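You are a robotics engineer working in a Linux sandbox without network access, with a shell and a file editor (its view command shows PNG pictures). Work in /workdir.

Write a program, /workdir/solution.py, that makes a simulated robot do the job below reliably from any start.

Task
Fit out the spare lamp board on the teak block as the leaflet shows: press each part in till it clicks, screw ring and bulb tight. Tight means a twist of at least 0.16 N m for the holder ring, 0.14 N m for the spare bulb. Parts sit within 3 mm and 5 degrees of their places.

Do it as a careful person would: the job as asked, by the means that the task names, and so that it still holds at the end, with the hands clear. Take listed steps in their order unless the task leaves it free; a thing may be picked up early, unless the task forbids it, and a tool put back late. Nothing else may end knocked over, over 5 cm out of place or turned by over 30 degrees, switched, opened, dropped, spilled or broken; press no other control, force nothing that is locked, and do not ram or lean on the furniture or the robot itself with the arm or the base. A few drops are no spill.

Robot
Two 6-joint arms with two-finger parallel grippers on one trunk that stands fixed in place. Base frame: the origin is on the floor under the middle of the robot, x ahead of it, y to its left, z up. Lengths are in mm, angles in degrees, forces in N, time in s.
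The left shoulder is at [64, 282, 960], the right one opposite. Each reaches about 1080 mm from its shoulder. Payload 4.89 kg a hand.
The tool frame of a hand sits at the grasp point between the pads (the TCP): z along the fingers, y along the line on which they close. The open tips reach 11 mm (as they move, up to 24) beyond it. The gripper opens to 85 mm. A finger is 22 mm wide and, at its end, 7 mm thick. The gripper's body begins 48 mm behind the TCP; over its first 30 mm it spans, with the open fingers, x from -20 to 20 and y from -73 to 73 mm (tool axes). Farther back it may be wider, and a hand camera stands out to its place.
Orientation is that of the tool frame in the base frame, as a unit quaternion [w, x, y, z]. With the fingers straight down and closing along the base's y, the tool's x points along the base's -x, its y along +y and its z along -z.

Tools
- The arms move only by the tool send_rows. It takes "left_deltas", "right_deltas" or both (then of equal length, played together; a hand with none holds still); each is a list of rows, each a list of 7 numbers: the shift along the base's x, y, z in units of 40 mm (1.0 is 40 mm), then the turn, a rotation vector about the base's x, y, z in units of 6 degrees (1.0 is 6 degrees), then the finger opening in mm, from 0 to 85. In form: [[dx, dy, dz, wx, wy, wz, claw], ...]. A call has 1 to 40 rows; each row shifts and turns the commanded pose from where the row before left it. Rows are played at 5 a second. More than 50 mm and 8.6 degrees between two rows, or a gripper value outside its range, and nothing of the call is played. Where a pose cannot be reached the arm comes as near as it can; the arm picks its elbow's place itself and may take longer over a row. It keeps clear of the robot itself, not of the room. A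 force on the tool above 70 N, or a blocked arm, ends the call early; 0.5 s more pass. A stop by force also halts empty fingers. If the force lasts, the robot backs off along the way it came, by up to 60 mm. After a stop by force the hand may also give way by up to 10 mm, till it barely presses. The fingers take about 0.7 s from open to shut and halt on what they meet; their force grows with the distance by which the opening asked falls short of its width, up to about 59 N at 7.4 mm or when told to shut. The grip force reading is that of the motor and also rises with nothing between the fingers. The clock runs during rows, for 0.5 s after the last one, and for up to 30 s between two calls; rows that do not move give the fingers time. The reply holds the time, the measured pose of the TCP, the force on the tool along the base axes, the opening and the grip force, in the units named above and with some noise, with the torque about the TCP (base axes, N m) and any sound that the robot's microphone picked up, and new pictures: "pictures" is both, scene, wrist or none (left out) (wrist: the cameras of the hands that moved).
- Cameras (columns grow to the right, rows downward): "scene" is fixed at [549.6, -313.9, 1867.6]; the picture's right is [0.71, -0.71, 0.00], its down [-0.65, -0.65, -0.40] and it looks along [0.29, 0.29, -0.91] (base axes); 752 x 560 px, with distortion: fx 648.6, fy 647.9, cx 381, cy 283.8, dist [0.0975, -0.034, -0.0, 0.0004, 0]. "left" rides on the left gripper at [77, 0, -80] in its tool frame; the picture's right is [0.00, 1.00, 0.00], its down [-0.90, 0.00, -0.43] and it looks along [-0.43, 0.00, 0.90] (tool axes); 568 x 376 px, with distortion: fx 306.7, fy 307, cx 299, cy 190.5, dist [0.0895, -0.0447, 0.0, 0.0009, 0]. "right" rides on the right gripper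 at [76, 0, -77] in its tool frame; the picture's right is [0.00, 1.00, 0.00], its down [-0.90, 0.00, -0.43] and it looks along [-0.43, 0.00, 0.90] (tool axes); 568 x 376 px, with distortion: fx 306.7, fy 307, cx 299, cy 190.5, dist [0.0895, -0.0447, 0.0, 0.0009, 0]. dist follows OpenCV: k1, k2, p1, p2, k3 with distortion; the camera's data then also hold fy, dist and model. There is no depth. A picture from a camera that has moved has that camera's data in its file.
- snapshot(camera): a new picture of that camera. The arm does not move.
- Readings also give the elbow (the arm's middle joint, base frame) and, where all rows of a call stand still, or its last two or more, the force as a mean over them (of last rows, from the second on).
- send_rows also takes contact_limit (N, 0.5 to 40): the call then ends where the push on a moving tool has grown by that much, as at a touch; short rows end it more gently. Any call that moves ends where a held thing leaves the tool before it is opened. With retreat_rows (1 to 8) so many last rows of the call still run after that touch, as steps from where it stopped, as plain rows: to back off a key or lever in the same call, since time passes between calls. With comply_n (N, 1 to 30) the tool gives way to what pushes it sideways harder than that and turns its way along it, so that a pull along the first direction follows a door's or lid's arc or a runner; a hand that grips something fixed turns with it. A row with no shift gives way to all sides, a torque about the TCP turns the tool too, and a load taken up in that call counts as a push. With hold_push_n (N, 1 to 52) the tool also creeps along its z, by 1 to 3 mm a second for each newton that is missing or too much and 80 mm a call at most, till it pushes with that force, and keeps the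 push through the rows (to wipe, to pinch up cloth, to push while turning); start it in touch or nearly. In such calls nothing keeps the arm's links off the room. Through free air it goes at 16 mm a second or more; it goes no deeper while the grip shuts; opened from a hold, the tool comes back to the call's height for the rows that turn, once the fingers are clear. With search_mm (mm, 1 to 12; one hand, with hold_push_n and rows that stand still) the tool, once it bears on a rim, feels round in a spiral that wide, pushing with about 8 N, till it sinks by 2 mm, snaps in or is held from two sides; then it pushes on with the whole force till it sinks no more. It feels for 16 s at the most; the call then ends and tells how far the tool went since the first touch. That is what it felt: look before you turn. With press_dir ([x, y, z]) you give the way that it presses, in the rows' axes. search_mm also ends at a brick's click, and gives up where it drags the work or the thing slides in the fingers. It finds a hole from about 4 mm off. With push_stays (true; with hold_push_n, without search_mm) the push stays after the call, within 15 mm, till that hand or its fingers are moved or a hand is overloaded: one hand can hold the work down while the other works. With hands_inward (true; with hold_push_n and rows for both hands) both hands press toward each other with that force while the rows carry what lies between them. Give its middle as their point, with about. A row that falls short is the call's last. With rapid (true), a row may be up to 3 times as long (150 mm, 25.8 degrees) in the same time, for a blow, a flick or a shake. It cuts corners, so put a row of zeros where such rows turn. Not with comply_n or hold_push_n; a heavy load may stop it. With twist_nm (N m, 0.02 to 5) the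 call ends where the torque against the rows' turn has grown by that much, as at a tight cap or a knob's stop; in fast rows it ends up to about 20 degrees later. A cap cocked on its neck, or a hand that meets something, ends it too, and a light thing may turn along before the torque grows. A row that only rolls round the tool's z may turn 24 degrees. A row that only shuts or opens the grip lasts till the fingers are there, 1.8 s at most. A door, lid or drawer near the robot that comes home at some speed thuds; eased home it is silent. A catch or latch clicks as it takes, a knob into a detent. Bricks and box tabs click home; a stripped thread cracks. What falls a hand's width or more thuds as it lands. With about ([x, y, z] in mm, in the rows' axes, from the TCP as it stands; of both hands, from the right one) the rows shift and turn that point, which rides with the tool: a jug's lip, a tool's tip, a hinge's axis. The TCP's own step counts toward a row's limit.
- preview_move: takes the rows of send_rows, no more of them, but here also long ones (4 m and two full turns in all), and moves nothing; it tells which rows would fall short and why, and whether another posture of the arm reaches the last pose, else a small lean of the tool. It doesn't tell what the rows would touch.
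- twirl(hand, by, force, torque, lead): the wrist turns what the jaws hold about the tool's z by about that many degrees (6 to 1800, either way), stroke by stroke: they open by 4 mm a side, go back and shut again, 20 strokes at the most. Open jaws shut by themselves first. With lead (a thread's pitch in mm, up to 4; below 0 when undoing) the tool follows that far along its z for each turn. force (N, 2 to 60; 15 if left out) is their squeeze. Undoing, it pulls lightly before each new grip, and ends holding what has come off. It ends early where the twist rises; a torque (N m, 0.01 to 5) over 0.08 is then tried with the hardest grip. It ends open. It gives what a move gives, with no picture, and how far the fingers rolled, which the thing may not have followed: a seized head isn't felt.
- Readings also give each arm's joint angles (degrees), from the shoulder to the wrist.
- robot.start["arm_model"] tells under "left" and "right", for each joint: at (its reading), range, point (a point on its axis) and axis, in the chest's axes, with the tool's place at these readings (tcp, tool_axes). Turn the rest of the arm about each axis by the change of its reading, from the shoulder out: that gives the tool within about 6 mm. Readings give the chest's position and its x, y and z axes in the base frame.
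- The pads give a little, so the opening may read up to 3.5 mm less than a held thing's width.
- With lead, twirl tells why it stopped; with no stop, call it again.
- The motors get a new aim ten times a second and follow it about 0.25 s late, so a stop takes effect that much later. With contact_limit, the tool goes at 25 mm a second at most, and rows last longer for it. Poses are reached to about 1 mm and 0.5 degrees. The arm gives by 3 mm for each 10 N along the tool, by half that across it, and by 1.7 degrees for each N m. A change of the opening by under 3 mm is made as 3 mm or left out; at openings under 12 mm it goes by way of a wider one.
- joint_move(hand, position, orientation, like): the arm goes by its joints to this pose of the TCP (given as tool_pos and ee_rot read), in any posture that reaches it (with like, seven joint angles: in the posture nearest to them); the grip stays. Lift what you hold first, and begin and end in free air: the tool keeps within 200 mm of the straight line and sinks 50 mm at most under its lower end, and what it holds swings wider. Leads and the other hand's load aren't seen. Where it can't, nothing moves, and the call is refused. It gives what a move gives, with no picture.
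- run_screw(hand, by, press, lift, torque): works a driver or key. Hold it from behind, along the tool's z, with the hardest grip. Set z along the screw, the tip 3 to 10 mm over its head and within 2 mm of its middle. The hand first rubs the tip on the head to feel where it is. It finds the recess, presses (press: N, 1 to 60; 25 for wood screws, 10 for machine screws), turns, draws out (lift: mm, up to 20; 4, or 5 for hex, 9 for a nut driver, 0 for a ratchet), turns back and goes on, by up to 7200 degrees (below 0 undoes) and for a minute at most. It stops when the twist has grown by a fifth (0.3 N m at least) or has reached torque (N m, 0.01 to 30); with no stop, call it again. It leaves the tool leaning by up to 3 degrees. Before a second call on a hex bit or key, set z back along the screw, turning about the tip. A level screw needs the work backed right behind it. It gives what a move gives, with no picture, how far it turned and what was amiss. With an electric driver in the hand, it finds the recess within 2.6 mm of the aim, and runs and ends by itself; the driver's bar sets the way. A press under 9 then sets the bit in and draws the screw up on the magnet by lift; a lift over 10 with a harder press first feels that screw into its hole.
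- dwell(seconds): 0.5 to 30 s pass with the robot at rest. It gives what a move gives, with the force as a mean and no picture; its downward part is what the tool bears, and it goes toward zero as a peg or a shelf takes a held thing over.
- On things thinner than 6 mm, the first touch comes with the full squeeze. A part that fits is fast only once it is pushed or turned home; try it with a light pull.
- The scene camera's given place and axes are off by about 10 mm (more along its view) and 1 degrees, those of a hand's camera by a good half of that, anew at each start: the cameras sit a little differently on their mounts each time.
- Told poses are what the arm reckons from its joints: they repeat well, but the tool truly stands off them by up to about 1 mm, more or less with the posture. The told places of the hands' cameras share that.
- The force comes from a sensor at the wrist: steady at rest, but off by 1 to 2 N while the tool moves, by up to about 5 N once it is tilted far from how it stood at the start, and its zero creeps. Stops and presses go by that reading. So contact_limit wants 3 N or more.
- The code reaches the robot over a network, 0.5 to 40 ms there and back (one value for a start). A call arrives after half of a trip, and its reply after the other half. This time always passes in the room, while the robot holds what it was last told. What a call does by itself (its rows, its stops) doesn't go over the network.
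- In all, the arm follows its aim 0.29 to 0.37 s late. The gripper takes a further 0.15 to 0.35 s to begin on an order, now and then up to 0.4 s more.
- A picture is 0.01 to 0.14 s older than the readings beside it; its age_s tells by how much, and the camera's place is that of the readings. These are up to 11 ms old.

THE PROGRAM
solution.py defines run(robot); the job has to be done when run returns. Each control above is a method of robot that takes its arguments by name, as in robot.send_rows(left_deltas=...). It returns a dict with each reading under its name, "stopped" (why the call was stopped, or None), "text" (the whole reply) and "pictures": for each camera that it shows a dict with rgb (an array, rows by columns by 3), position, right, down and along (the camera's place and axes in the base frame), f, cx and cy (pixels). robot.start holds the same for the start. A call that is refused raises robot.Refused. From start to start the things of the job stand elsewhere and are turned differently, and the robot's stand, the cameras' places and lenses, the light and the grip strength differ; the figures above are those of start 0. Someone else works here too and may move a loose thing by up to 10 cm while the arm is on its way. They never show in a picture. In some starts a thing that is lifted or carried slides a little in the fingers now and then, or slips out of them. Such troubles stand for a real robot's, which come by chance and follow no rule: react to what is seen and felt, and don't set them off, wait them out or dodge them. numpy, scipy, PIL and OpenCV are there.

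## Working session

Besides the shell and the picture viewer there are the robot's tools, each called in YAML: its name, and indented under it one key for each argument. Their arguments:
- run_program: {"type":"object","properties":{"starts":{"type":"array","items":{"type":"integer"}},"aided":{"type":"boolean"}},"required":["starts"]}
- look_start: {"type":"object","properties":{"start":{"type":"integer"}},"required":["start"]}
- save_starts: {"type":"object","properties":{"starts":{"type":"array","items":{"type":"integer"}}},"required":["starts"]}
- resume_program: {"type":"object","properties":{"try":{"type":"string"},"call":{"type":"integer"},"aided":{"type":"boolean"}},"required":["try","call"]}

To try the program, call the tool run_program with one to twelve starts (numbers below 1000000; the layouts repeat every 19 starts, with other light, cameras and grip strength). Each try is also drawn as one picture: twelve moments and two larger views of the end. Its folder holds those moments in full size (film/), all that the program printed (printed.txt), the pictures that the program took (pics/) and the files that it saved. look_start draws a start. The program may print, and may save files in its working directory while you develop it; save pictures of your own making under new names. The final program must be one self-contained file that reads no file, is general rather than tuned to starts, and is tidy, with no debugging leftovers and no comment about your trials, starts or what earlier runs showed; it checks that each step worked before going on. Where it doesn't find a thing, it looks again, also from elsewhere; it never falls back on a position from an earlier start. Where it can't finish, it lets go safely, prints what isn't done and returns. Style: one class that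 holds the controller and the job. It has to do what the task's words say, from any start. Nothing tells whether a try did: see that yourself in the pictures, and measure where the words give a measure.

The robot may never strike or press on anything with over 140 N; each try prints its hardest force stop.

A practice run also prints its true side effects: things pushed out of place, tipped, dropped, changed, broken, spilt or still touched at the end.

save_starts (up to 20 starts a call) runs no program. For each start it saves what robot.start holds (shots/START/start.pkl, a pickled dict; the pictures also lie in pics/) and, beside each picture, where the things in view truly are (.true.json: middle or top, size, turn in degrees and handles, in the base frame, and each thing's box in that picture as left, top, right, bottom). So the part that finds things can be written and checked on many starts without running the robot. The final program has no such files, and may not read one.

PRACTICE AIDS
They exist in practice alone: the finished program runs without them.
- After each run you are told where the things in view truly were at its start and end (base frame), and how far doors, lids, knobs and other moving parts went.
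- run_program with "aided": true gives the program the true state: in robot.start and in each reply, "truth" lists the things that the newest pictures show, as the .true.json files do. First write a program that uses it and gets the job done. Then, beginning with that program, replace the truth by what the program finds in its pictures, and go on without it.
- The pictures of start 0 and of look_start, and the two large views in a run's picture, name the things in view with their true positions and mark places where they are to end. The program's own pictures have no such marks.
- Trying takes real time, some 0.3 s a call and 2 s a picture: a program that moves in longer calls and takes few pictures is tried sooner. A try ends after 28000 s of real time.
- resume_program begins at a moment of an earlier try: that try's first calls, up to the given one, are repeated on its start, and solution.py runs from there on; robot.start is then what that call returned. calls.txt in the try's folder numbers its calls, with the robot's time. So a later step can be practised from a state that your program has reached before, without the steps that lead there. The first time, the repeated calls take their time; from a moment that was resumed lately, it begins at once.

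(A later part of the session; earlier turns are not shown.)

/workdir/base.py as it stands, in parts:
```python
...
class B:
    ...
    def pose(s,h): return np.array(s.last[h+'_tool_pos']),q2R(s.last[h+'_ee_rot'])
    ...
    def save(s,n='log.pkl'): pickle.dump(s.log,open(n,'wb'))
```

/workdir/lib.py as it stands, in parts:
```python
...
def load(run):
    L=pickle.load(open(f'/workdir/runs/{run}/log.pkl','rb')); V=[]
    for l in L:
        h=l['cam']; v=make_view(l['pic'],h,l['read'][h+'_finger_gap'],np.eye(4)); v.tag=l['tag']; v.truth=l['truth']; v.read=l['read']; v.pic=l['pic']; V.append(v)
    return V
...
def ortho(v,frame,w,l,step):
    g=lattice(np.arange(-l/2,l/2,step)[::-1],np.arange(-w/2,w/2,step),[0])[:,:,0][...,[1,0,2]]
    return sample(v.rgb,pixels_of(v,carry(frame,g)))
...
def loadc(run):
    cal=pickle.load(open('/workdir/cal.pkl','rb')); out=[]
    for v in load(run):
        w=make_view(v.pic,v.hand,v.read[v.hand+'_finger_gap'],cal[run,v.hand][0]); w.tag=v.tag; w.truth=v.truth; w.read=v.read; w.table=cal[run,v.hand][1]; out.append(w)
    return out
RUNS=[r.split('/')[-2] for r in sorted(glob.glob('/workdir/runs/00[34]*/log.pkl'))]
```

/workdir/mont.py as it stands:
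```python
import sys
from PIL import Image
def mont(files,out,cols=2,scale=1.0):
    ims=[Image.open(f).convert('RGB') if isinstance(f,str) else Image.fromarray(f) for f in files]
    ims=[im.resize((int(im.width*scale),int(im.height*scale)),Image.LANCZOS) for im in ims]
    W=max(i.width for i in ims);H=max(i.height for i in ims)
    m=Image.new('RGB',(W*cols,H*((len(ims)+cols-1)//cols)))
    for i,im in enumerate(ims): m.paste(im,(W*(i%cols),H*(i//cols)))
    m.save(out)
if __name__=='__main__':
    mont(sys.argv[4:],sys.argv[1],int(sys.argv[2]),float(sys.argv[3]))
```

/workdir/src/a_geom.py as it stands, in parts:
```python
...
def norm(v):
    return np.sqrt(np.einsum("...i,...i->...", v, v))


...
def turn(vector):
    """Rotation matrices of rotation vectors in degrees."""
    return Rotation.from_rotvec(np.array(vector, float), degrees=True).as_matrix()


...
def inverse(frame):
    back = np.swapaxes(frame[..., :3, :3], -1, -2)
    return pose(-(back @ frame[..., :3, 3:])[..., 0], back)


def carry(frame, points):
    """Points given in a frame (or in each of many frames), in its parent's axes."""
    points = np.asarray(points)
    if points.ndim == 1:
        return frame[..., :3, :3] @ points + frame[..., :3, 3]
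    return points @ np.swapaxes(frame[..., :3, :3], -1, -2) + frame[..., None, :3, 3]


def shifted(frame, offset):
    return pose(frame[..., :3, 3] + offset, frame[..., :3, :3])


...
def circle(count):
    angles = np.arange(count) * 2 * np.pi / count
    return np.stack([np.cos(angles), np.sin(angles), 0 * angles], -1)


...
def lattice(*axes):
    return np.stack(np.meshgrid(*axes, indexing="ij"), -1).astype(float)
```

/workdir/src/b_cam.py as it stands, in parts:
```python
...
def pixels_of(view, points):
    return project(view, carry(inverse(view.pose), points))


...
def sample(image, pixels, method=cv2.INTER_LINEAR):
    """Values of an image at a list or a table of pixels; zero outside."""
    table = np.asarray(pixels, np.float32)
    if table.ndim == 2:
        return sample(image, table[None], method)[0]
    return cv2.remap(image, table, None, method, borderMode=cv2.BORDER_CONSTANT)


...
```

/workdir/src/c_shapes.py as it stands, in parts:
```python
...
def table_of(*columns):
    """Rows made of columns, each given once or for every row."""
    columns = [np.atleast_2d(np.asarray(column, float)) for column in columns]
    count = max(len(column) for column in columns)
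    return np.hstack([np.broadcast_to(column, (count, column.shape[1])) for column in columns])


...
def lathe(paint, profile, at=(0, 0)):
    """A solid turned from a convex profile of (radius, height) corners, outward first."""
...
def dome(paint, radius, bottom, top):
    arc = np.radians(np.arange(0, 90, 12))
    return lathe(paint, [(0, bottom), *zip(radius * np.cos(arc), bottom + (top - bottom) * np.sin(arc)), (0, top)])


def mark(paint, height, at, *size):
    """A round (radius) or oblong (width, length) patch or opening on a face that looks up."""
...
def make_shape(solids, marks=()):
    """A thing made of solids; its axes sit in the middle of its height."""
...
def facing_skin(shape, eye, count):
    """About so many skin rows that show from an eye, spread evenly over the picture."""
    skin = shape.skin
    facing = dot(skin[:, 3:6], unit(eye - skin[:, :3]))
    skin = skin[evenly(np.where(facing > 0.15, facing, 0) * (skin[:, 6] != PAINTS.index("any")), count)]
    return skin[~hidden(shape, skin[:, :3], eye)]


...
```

View /workdir/v/a.png

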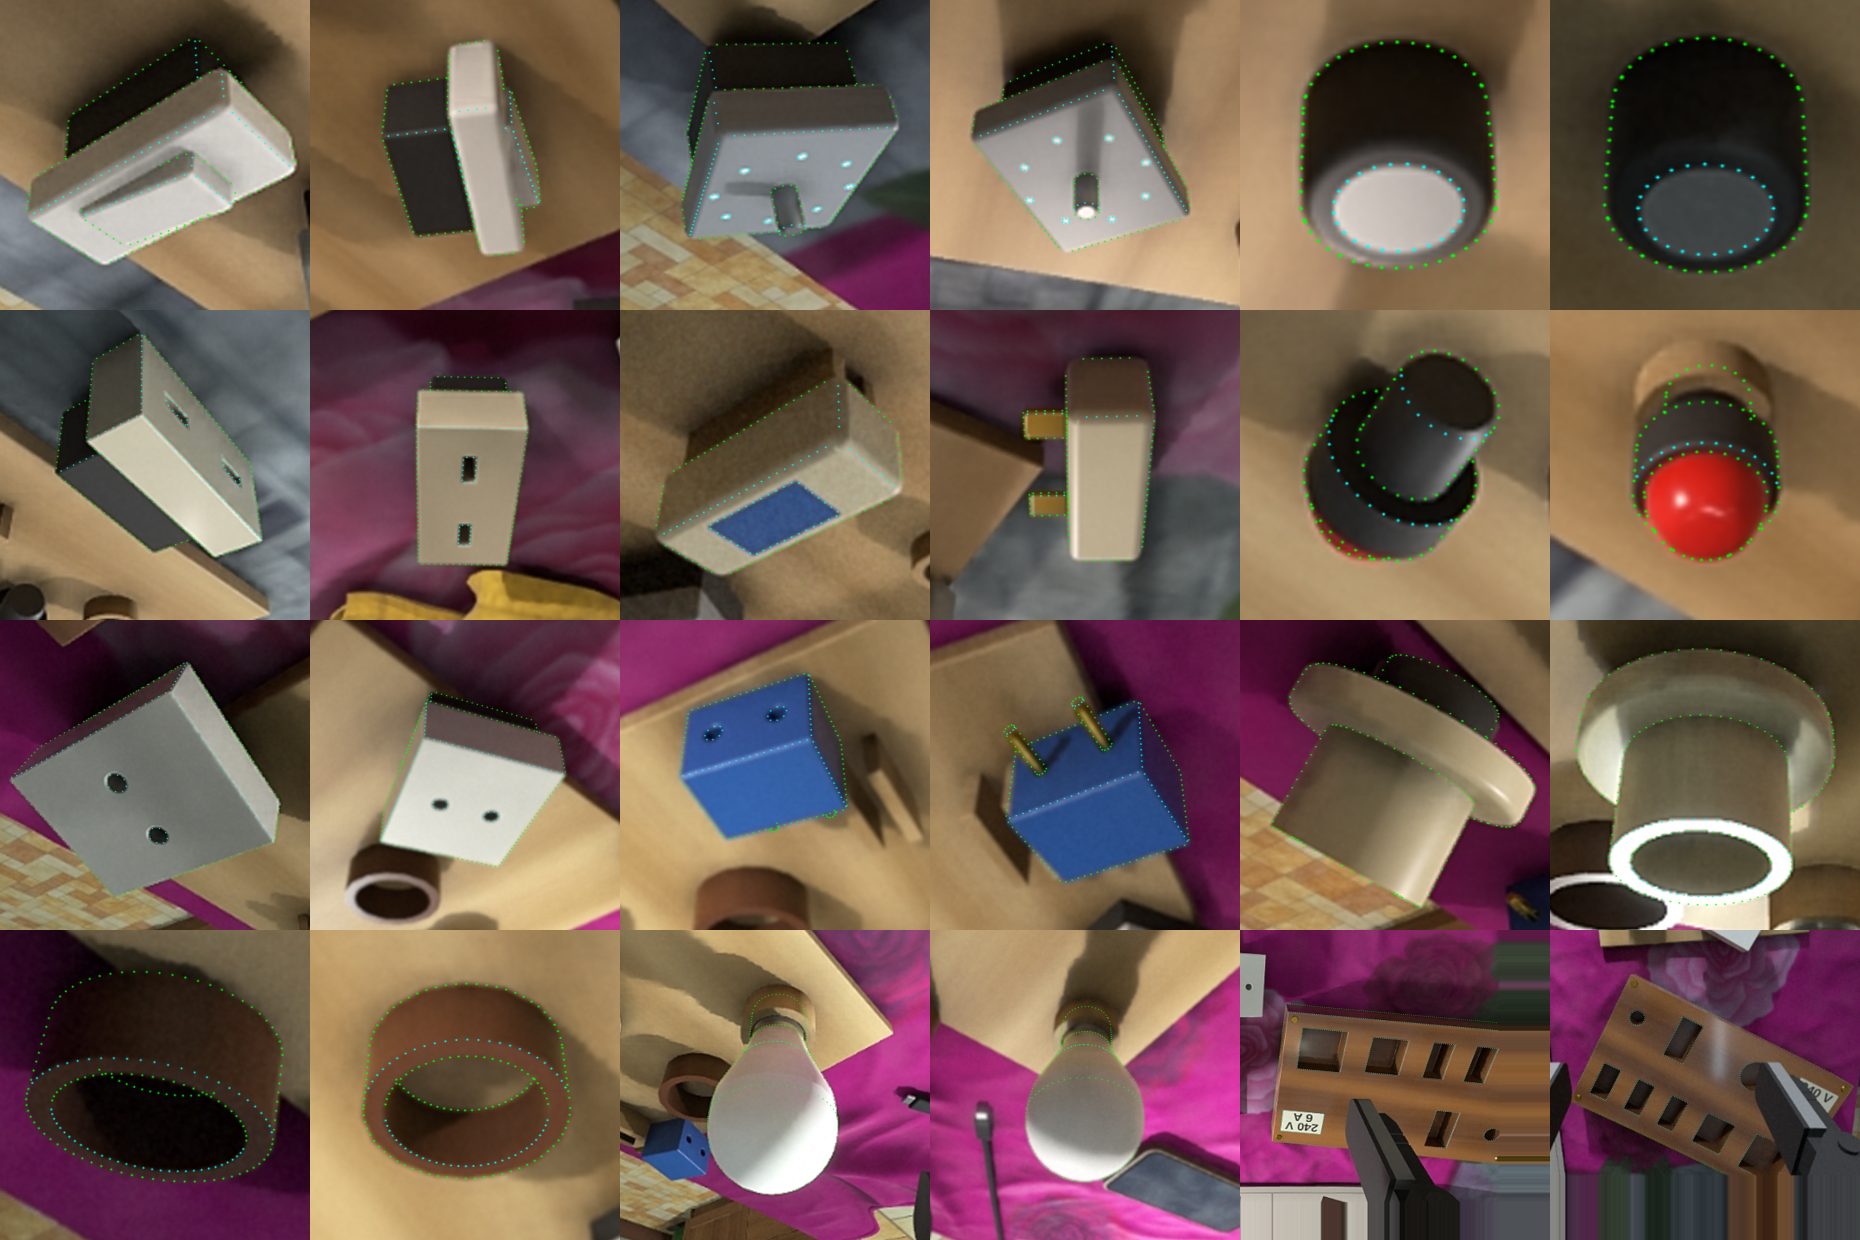

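```bash
cd /workdir
python3 - <<'EOF'
from models import *
ims=[]
V=loadc('004_start1')
vs=[v for v in V if v.hand=='left' and v.tag=='survey']
T=pose((770,225,766.5),turn(-90*Z))
def med(vs,T,w,l):
    a=np.array([ortho(v,T,w,l,1/3) for v in vs]).astype(float); 
    import copy
    ms=[]
    for v in vs:
        u=copy.copy(v); u.rgb=v.free; ms.append(ortho(u,T,w,l,1/3)>0)
    a[~np.array(ms)]=np.nan
    im=np.nan_to_num(np.nanmedian(a,0)).astype(np.uint8)
    for x in range(-150,151,10):
        cv2.line(im,(int((x+w/2)*3),0),(int((x+w/2)*3),1000 if x%50==0 else 12),(0,255,0),1); cv2.line(im,(0,int((l/2-x)*3)),(1000 if x%50==0 else 12,int((l/2-x)*3)),(0,255,0),1)
    return im
a=med(vs,shifted(T,11*Z),300,240)
V=loadc('004_start12'); vs=[v for v in V if v.hand=='right' and v.tag=='survey']
b=med(vs,pose((800,-370,785),turn(-90*Z)),240,240)
c=[]
for r in('004_start0','004_start2','004_start12'):
    V=loadc(r)
    c+=[cv2.resize(v.rgb[90:290,199:399],(270,270),interpolation=cv2.INTER_CUBIC) for v in V if v.tag=='spare bulb']
for r in('004_start0','004_start2','004_start11'):
    V=loadc(r)
    c+=[cv2.resize(v.rgb[130:250,239:359],(270,270),interpolation=cv2.INTER_CUBIC) for v in V if v.tag=='two pin adaptor']
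mont([np.vstack([np.hstack([a,b]),np.hstack(c[:6]),np.hstack(c[6:12])])],'v/a.png',1,1)
EOF
```

```text
(no output)
```

View /workdir/v/a.png

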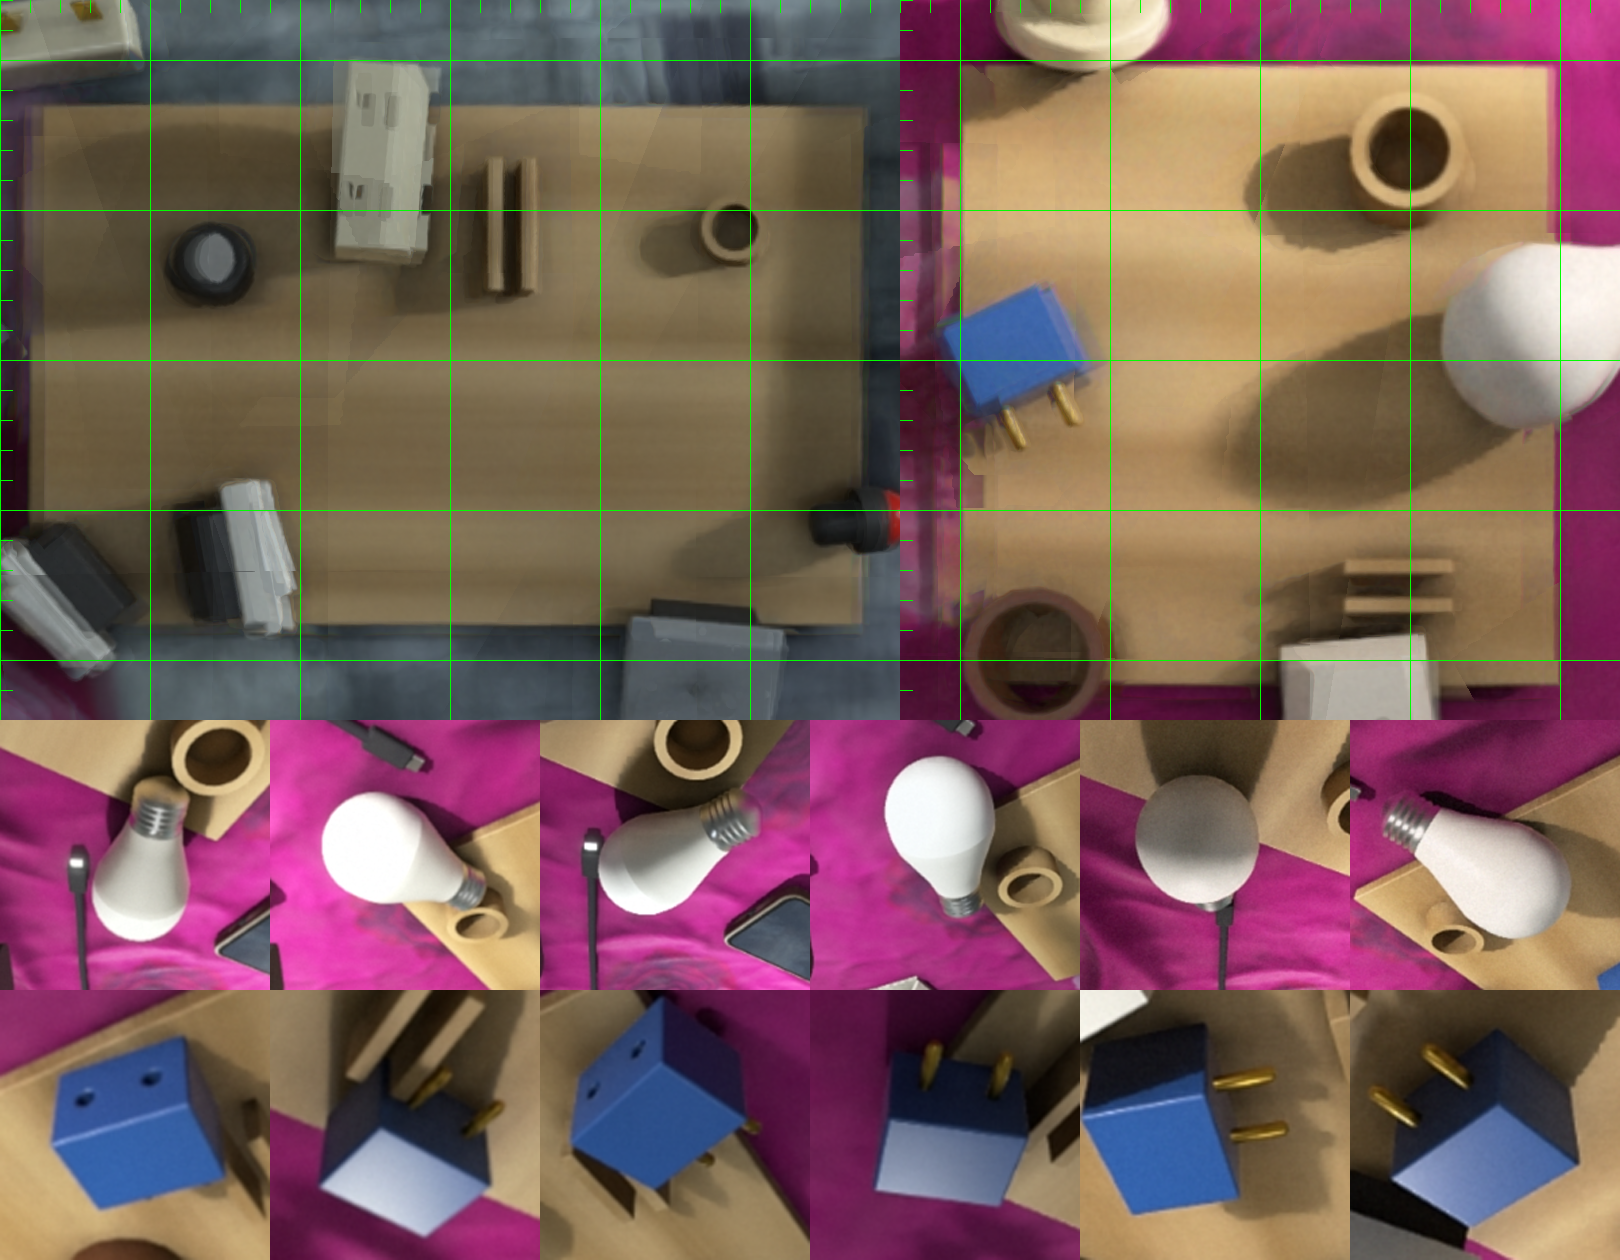

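```bash
cd /workdir; cat > src/d_parts.py <<'EOF'


# ---------------------------------------------------------------- the things of the job

BLOCK = make_shape(
    [box("teak", 256, 150, 0, BLOCK_HEIGHT, 0.3)],
    [mark("any", BLOCK_HEIGHT, *opening) for opening in (
        ((-103, -39), 19.2, 37.2), ((-63, -39), 19.2, 37.2), ((-23, -39), 19.2, 37.2), ((27, -39), 33.2, 37.2),
        ((90, -39), 43.2, 43.2), ((-103, 38), 7.55), ((-50, 38), 23.2, 45.2), ((35, 38), 15.55))]
    + [mark("white", BLOCK_HEIGHT, (98, 46), 44.4, 26.4)])
SHAPES = {
    "block": BLOCK,
    "switch board": make_shape(
        [box("pine", 280, 180, 0, BOARD_THICKNESS), rod("pine", 11, 8, 15, bore=8, at=(95, 45))]
        + [box("pine", 4, 44, 8, 20, at=(x, 45)) for x in (14.5, 25.5)]),
    "lamp board": make_shape(
        [box("pine", 200, 220, 0, BOARD_THICKNESS), rod("pine", 19, 8, 26, bore=14.5, at=(50, 70))]
        + [box("pine", 36, 4, 8, 26, at=(46, y)) for y in (-68.5, -81.5)]),
    "switch": make_shape([box("dark", 18, 36, 0, 16, 1), box("white", 24, 50, 16, 27, 2),
                          box("white", 14, 28, 25.4, 30.4, 0.7, slope=7.4)]),
    "socket": make_shape([box("dark", 42, 42, 0, 16, 1), box("white", 48, 56, 16, 34, 0.3)],
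                         [mark("any", 34, (x, 0), 2.7) for x in (-9.5, 9.5)]),
    "regulator": make_shape([box("dark", 32, 36, 0, 16, 1), box("grey", 38, 50, 16, 27.7, 2.2), rod("any", 3, 27.7, 37)],
                            [mark("white", 27.7, spot[:2], 1) for spot in 16 * circle(8)]),
    "holder": make_shape([rod("dark", 15, 0, 12, 1), rod("cream", 28, 12, 20, 2), rod("cream", 18, 20, 44, bore=13.9)]),
    "fuse base": make_shape([box("dark", 22, 44, 0, 16, 1), box("cream", 28, 58, 16, 31, 0.3)],
                            [mark("any", 31, (0, y), 3.4, 9.6) for y in (-14, 14)]),
    "lens": make_shape([rod("dark", 6.9, 0, 14), rod("dark", 10.9, 14, 22.7), dome("red", 9.1, 22.7, 32)]),
    "carrier": make_shape([box("cream", 22, 52, 10, 29, 3)] + [box("brass", 1.6, 8, 0, 10, at=(0, y)) for y in (-14, 14)],
                          [mark("blue", 29, (0, 0), 14, 24)]),
    "cap": make_shape([rod("dark", 12.3, 0, 18, 1.2)], [mark("grey", 18, (0, 0), 8.1)]),
    "ring": make_shape([rod("brown", 23.1, 0, 18, bore=18.4)]),
    "adaptor": make_shape([box("blue", 38, 28, 17, 45, 0.3)] + [rod("brass", 2.2, 0, 17, at=(x, 0)) for x in (-9.5, 9.5)],
                          [mark("any", 45, (x, 0), 2.7) for x in (-9.5, 9.5)]),
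    "bulb": make_shape([rod("any", 13, 0, 23, 3),
                        lathe("white", [(0, 23), (13.2, 23), (25.8, 58), (27.2, 72), (0, 72)]), dome("white", 27.2, 72, 100)]),
}
EOF
cat >> lib.py <<'EOF'
NAME={'switch insert':'switch','fan regulator':'regulator','regulator cap':'cap','fuse base':'fuse base','fuse carrier':'carrier','pilot lens':'lens','socket insert':'socket','two pin adaptor':'adaptor','batten holder':'holder','holder ring':'ring','spare bulb':'bulb','teak switch block':'block','switch parts board':'switch board','lamp parts board':'lamp board'}
EOF
cat > t_col.py <<'EOF'
from lib import *
D=pickle.load(open('init.pkl','rb')); R=[]
for ri,run in enumerate(RUNS):
    V=loadc(run)
    items=[(NAME[n],d['T']) for n,l in D.items() for d in l if d['run']==run and d['f']>.62*max(x['f'] for x in l)]
    for n in('switch parts board','lamp parts board'):
        t=[t for v in V for t in v.truth if t['name']==n][0]; items.append((NAME[n],pose(np.array(t['centre'])-Z,turn(t['yaw']*Z))))
    for vi,v in enumerate(V):
        if v.tag in('grip','fingers'): continue
        im=cv2.GaussianBlur(v.rgb.astype(np.float32),(0,0),1)
        for n,T in items:
            if norm(v.pose[:3,3]-T[:3,3])>430: continue
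            sk=facing_skin(SHAPES[n],carry(inverse(T),v.pose[:3,3]),40); px=pixels_of(v,carry(T,sk[:,:3]))
            ok=sample(v.free,px,cv2.INTER_NEAREST)>0
            if ok.mean()<.7: continue
            R.append(table_of(ri*2+(v.hand=='right'),vi,sk[ok,6:7],sample(im,px[ok]),(sk[ok,3:6]@T[:3,:3].T)[:,2:],np.median(im[v.free>0],0)))
R=np.vstack(R); np.save('col.npy',R)
EOF
python3 t_col.py; python3 - <<'EOF'
from lib import *
R=np.load('col.npy'); L=np.log(R[:,3:6]+12); F=np.c_[L[:,0]-L[:,2],L[:,1]-(L[:,0]+L[:,2])/2,L.mean(1)]
for c in np.unique(R[:,0]):
    print(int(c),*[PAINTS[p]+str(np.median(F[(R[:,0]==c)&(R[:,2]==p)&(R[:,6]>.7)],0)) for p in (0,1,7,8) if ((R[:,0]==c)&(R[:,2]==p)&(R[:,6]>.7)).any()])
ref=np.array([np.median(F[(R[:,0]==c)&(R[:,2]==8)&(R[:,6]>.7)],0) for c in range(int(R[:,0].max())+1)]); G=F-(ref-ref.mean(0))[R[:,0].astype(int)]
for p,n in enumerate(PAINTS[:-1]):
    k=R[:,2]==p; mad=lambda A:1.48*np.median(abs(A-np.median(A,0)),0)
    print(n,k.sum(),np.median(F[k],0),mad(F[k]),'pine-ref',mad(G[k]))
import PIL.Image
ims=[]
for A in (F,G):
  for a,b,sa,sb,oa,ob in((0,1,200,400,300,250),(0,2,200,-150,300,900)):
    im=np.full((500,700,3),128,np.uint8); cols=[(255,255,255),(255,255,0),(0,255,255),(0,0,0),(255,0,0),(0,0,255),(90,30,0),(255,0,255),(255,160,0),(0,255,0)]
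    for i in np.random.default_rng(0).choice(len(R),25000):
        im[int(np.clip(A[i,b]*sb+ob,0,499)),int(np.clip(A[i,a]*sa+oa,0,699))]=cols[int(R[i,2])]
    ims.append(im)
mont(ims,'v/a.png',2,1)
EOF
```

```text
0 white[0.04 0.01 5.35] teak[ 0.52 -0.03  4.8 ] pine[0.49 0.06 4.82]
1 white[0.17 0.04 5.23] cream[0.32 0.07 4.82] teak[ 0.74 -0.01  4.51] pine[0.55 0.08 5.04]
2 white[0.08 0.02 5.31] cream[0.22 0.06 5.1 ] teak[ 0.54 -0.02  4.63] pine[0.53 0.08 4.68]
3 white[0.02 0.04 5.1 ] cream[0.22 0.08 5.14] teak[0.64 0.   4.6 ] pine[0.45 0.09 4.88]
4 white[0.09 0.03 4.76] cream[0.15 0.05 5.26] teak[ 0.54 -0.02  4.76] pine[0.46 0.07 4.85]
5 white[0.03 0.04 4.99] teak[ 0.56 -0.01  4.41] pine[0.4  0.07 4.85]
6 white[0.12 0.01 5.26] cream[0.27 0.05 5.13] teak[ 0.53 -0.04  4.69] pine[0.55 0.06 4.75]
7 white[0.05 0.02 5.41] cream[0.28 0.07 5.08] teak[0.72 0.01 4.58] pine[0.48 0.08 5.03]
8 white[-0.04  0.02  5.1 ] cream[0.11 0.06 5.05] teak[ 0.34 -0.02  4.69] pine[0.37 0.07 4.71]
9 white[0.04 0.01 5.34] cream[0.26 0.06 4.95] teak[ 0.67 -0.01  4.51] pine[0.47 0.07 4.95]
10 white[0.18 0.01 5.23] cream[0.32 0.05 5.13] teak[ 0.63 -0.03  4.61] pine[0.61 0.06 4.73]
11 white[0.04 0.01 5.56] cream[0.26 0.07 5.27] teak[ 0.69 -0.01  4.51] pine[0.49 0.07 4.89]
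12 white[0.   0.03 5.19] cream[0.12 0.07 5.11] teak[ 0.26 -0.01  4.86] pine[0.41 0.08 4.71]
13 white[0.09 0.01 5.19] cream[0.25 0.05 5.35] teak[ 0.69 -0.02  4.46] pine[0.52 0.07 4.89]
14 white[0.07 0.01 5.26] cream[0.21 0.04 5.13] teak[ 0.57 -0.03  4.64] pine[0.51 0.06 4.71]
15 white[-0.16  0.04  5.32] cream[0.02 0.08 5.36] teak[0.5  0.01 4.5 ] pine[0.27 0.09 4.89]
16 white[0.03 0.01 5.3 ] cream[0.18 0.05 5.14] teak[ 0.5  -0.03  4.69] pine[0.45 0.06 4.75]
17 white[0.01 0.02 5.33] cream[0.22 0.07 5.19] teak[ 0.62 -0.01  4.51] pine[0.45 0.08 4.87]
18 white[-0.    0.01  5.24] cream[0.15 0.06 5.16] teak[ 0.54 -0.02  4.63] pine[0.43 0.07 4.81]
19 white[0.07 0.02 5.27] cream[0.26 0.07 5.27] teak[ 0.72 -0.    4.5 ] pine[0.5  0.07 4.82]
20 white[0.05 0.01 5.22] cream[0.2  0.05 5.01] teak[ 0.44 -0.03  4.69] pine[0.47 0.06 4.67]
21 white[0.04 0.02 5.35] cream[0.21 0.05 5.3 ] teak[ 0.64 -0.01  4.44] pine[0.48 0.07 4.84]
white 8379 [0.05 0.02 5.24] [0.05 0.01 0.23] pine-ref [0.03 0.01 0.25]
cream 8379 [0.21 0.06 5.06] [0.1  0.02 0.28] pine-ref [0.05 0.01 0.26]
grey 3523 [-0.02  0.    4.8 ] [0.09 0.01 0.23] pine-ref [0.02 0.01 0.22]
dark 11771 [0.12 0.01 3.96] [0.16 0.02 0.41] pine-ref [0.11 0.02 0.41]
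red 979 [ 1.25 -0.45  4.16] [0.34 0.15 0.32] pine-ref [0.32 0.15 0.32]
blue 3234 [-0.78 -0.05  4.55] [0.22 0.04 0.3 ] pine-ref [0.24 0.04 0.31]
brown 3783 [ 0.61 -0.03  3.99] [0.18 0.06 0.56] pine-ref [0.14 0.05 0.54]
teak 6459 [ 0.61 -0.02  4.55] [0.18 0.03 0.2 ] pine-ref [0.18 0.03 0.26]
pine 7580 [0.47 0.07 4.8 ] [0.11 0.02 0.33] pine-ref [0.08 0.02 0.29]
brass 758 [0.8  0.18 4.4 ] [0.31 0.11 0.3 ] pine-ref [0.28 0.11 0.32]
```

View /workdir/v/a.png

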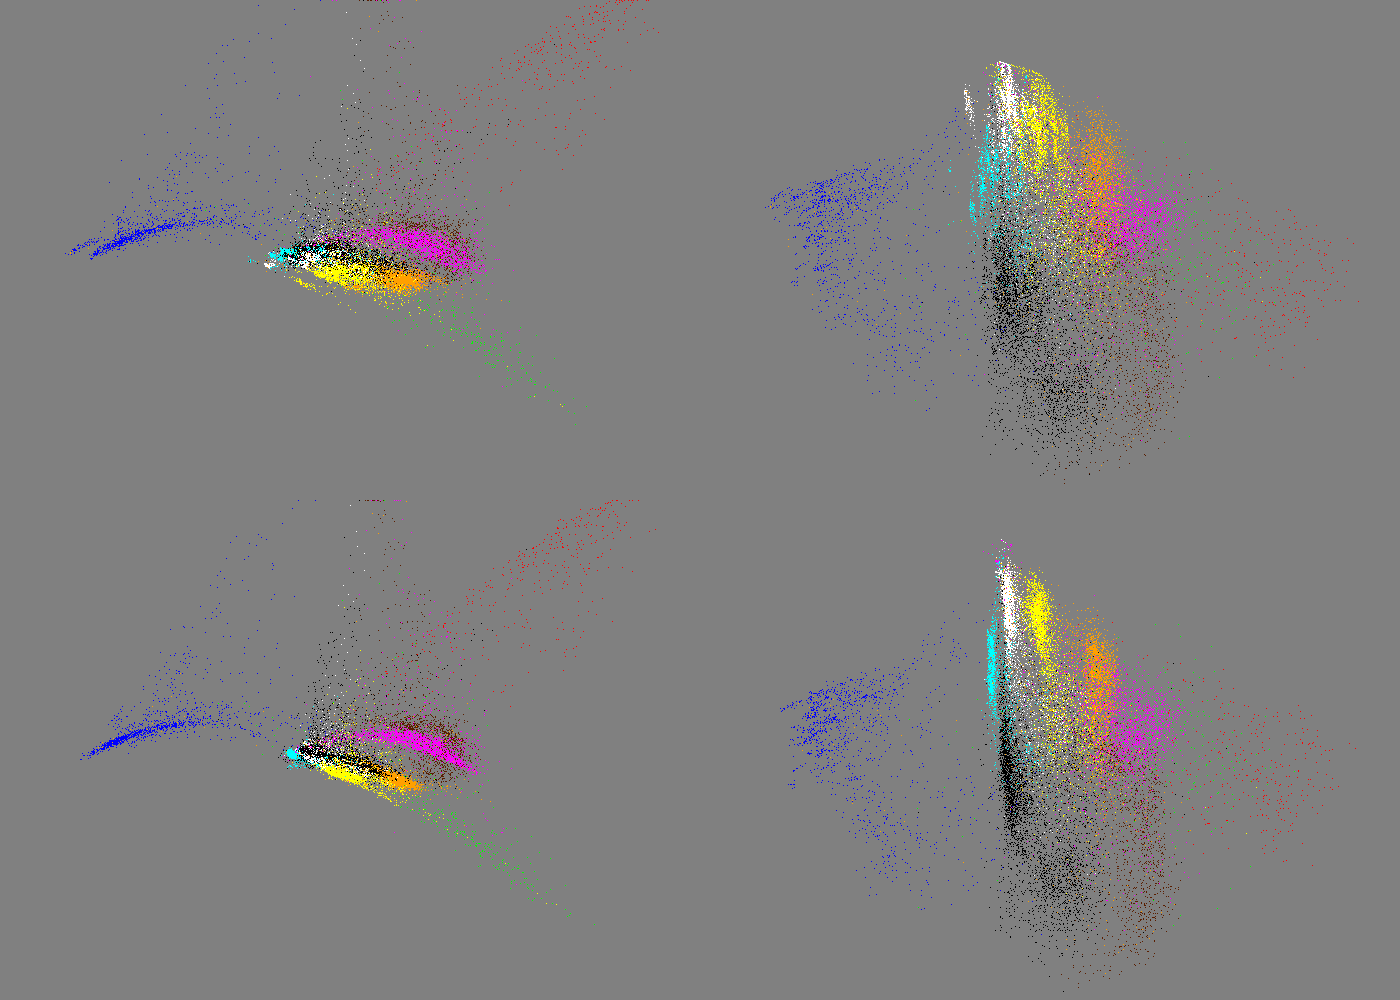

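```bash
cd /workdir
cat > src/f_height.py <<'EOF'


# ---------------------------------------------------------------- the height of everything on the table

CELL = 3.0
GRID = lattice(np.arange(450, 1200, CELL), np.arange(-720, 780, CELL), [0])[:, :, 0]
LEVELS = np.r_[-700, 0:48:4, 48:96:8, 96:250:12].astype(float)


def tints(rgb):
    """Warmth, greenness and brightness of colours."""
    red, green, blue = np.moveaxis(np.log(rgb.astype(np.float32) + 12), -1, 0)
    return np.stack([red - blue, green - (red + blue) / 2, (red + green + blue) / 3], -1)


def mismatch_volume(views, table):
    """For each cell and level, how much the views disagree that a surface lies there, and how many see it."""
    rows, columns = GRID.shape[:2]
    coarse = cv2.resize(GRID, (columns // 5, rows // 5), interpolation=cv2.INTER_AREA)
    looks = []
    for view in views:
        tint = tints(cv2.GaussianBlur(view.rgb, (0, 0), 1.1))
        detail = tint[..., 2] - cv2.GaussianBlur(tint[..., 2], (0, 0), 5)
        looks.append(np.dstack([tint[..., 0] * 0.6, tint[..., 1], detail, view.free.astype(np.float32)]))
    cost = np.zeros((rows, columns, len(LEVELS)), np.float32)
    count = np.zeros_like(cost)
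    for k, level in enumerate(LEVELS):
        flats = [sample(look, cv2.resize(pixels_of(view, coarse + (table + level) * Z).astype(np.float32),
                                         (columns, rows))) for view, look in zip(views, looks)]
        valid = [(flat[..., 3] > 0.99).astype(np.float32) for flat in flats]
        seen = sum(valid)
        mean = sum(flat * ok[..., None] for flat, ok in zip(flats, valid)) / np.maximum(seen, 1)[..., None]
        off = sum(np.minimum(cv2.transform(cv2.absdiff(flat, mean), np.float32([[1, 1, 1, 0]])), 0.2) * ok
                  for flat, ok in zip(flats, valid))
        cost[..., k] = cv2.blur((off + 0.08 * np.minimum(np.maximum(2 - seen, 0.3), 1)) / np.maximum(seen - 0.7, 1), (3, 3))
        count[..., k] = seen
    return cost, count


def smoothed_choice(cost, step, jump):
    """The best level of each cell where changes between neighbours cost something."""
    total = np.zeros_like(cost)
    for axis, way in product((0, 1), (1, -1)):
        source, sums = (np.moveaxis(volume, axis, 0)[::way] for volume in (cost, total))
        run = np.zeros_like(source[0])
        for line, out in zip(source, sums):
            run -= run.min(-1, keepdims=True)
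            best = np.minimum(run, jump)
            best[:, 1:] = np.minimum(best[:, 1:], run[:, :-1] + step)
            best[:, :-1] = np.minimum(best[:, :-1], run[:, 1:] + step)
            run = line + best
            out += run
    return total.argmin(-1)
EOF
cat > t_h.py <<'EOF'
from lib import *
ims=[]
for run in sys.argv[1:]:
    V=[v for v in loadc(run) if v.tag=='survey']; t=time.time(); C=0;N=0
    cs=[mismatch_volume([v for v in V if v.hand==h],[v for v in V if v.hand==h][0].table) for h in HANDS]
    w=[np.maximum(n-1,0.01)**2 for c,n in cs]; C=(cs[0][0]*w[0]+cs[1][0]*w[1])/(w[0]+w[1])
    k=smoothed_choice(C,.025,.2); H=LEVELS[k]; print(time.time()-t)
    col=cv2.applyColorMap(np.clip(np.sqrt(np.maximum(H,0)/200)*255,0,255).astype(np.uint8),cv2.COLORMAP_TURBO)[...,::-1].copy(); col[H<0]=0
    P=GRID+(759+np.maximum(H,0))[...,None]*Z
    a=np.array([sample(v.rgb,pixels_of(v,P)) for v in V]).astype(float); m=np.array([sample(v.free,pixels_of(v,P),cv2.INTER_NEAREST) for v in V])
    im=((a*m[...,None]).sum(0)/np.maximum(m.sum(0),1)[...,None]).astype(np.uint8)
    ims+=[im[::-1,::-1].copy(),col[::-1,::-1].copy()]
mont(ims,'v/a.png',2,1.7)
EOF
python3 t_h.py 004_start1 004_start11 004_start15
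```

```text
4.882880926132202
5.42432975769043
4.521179914474487
```

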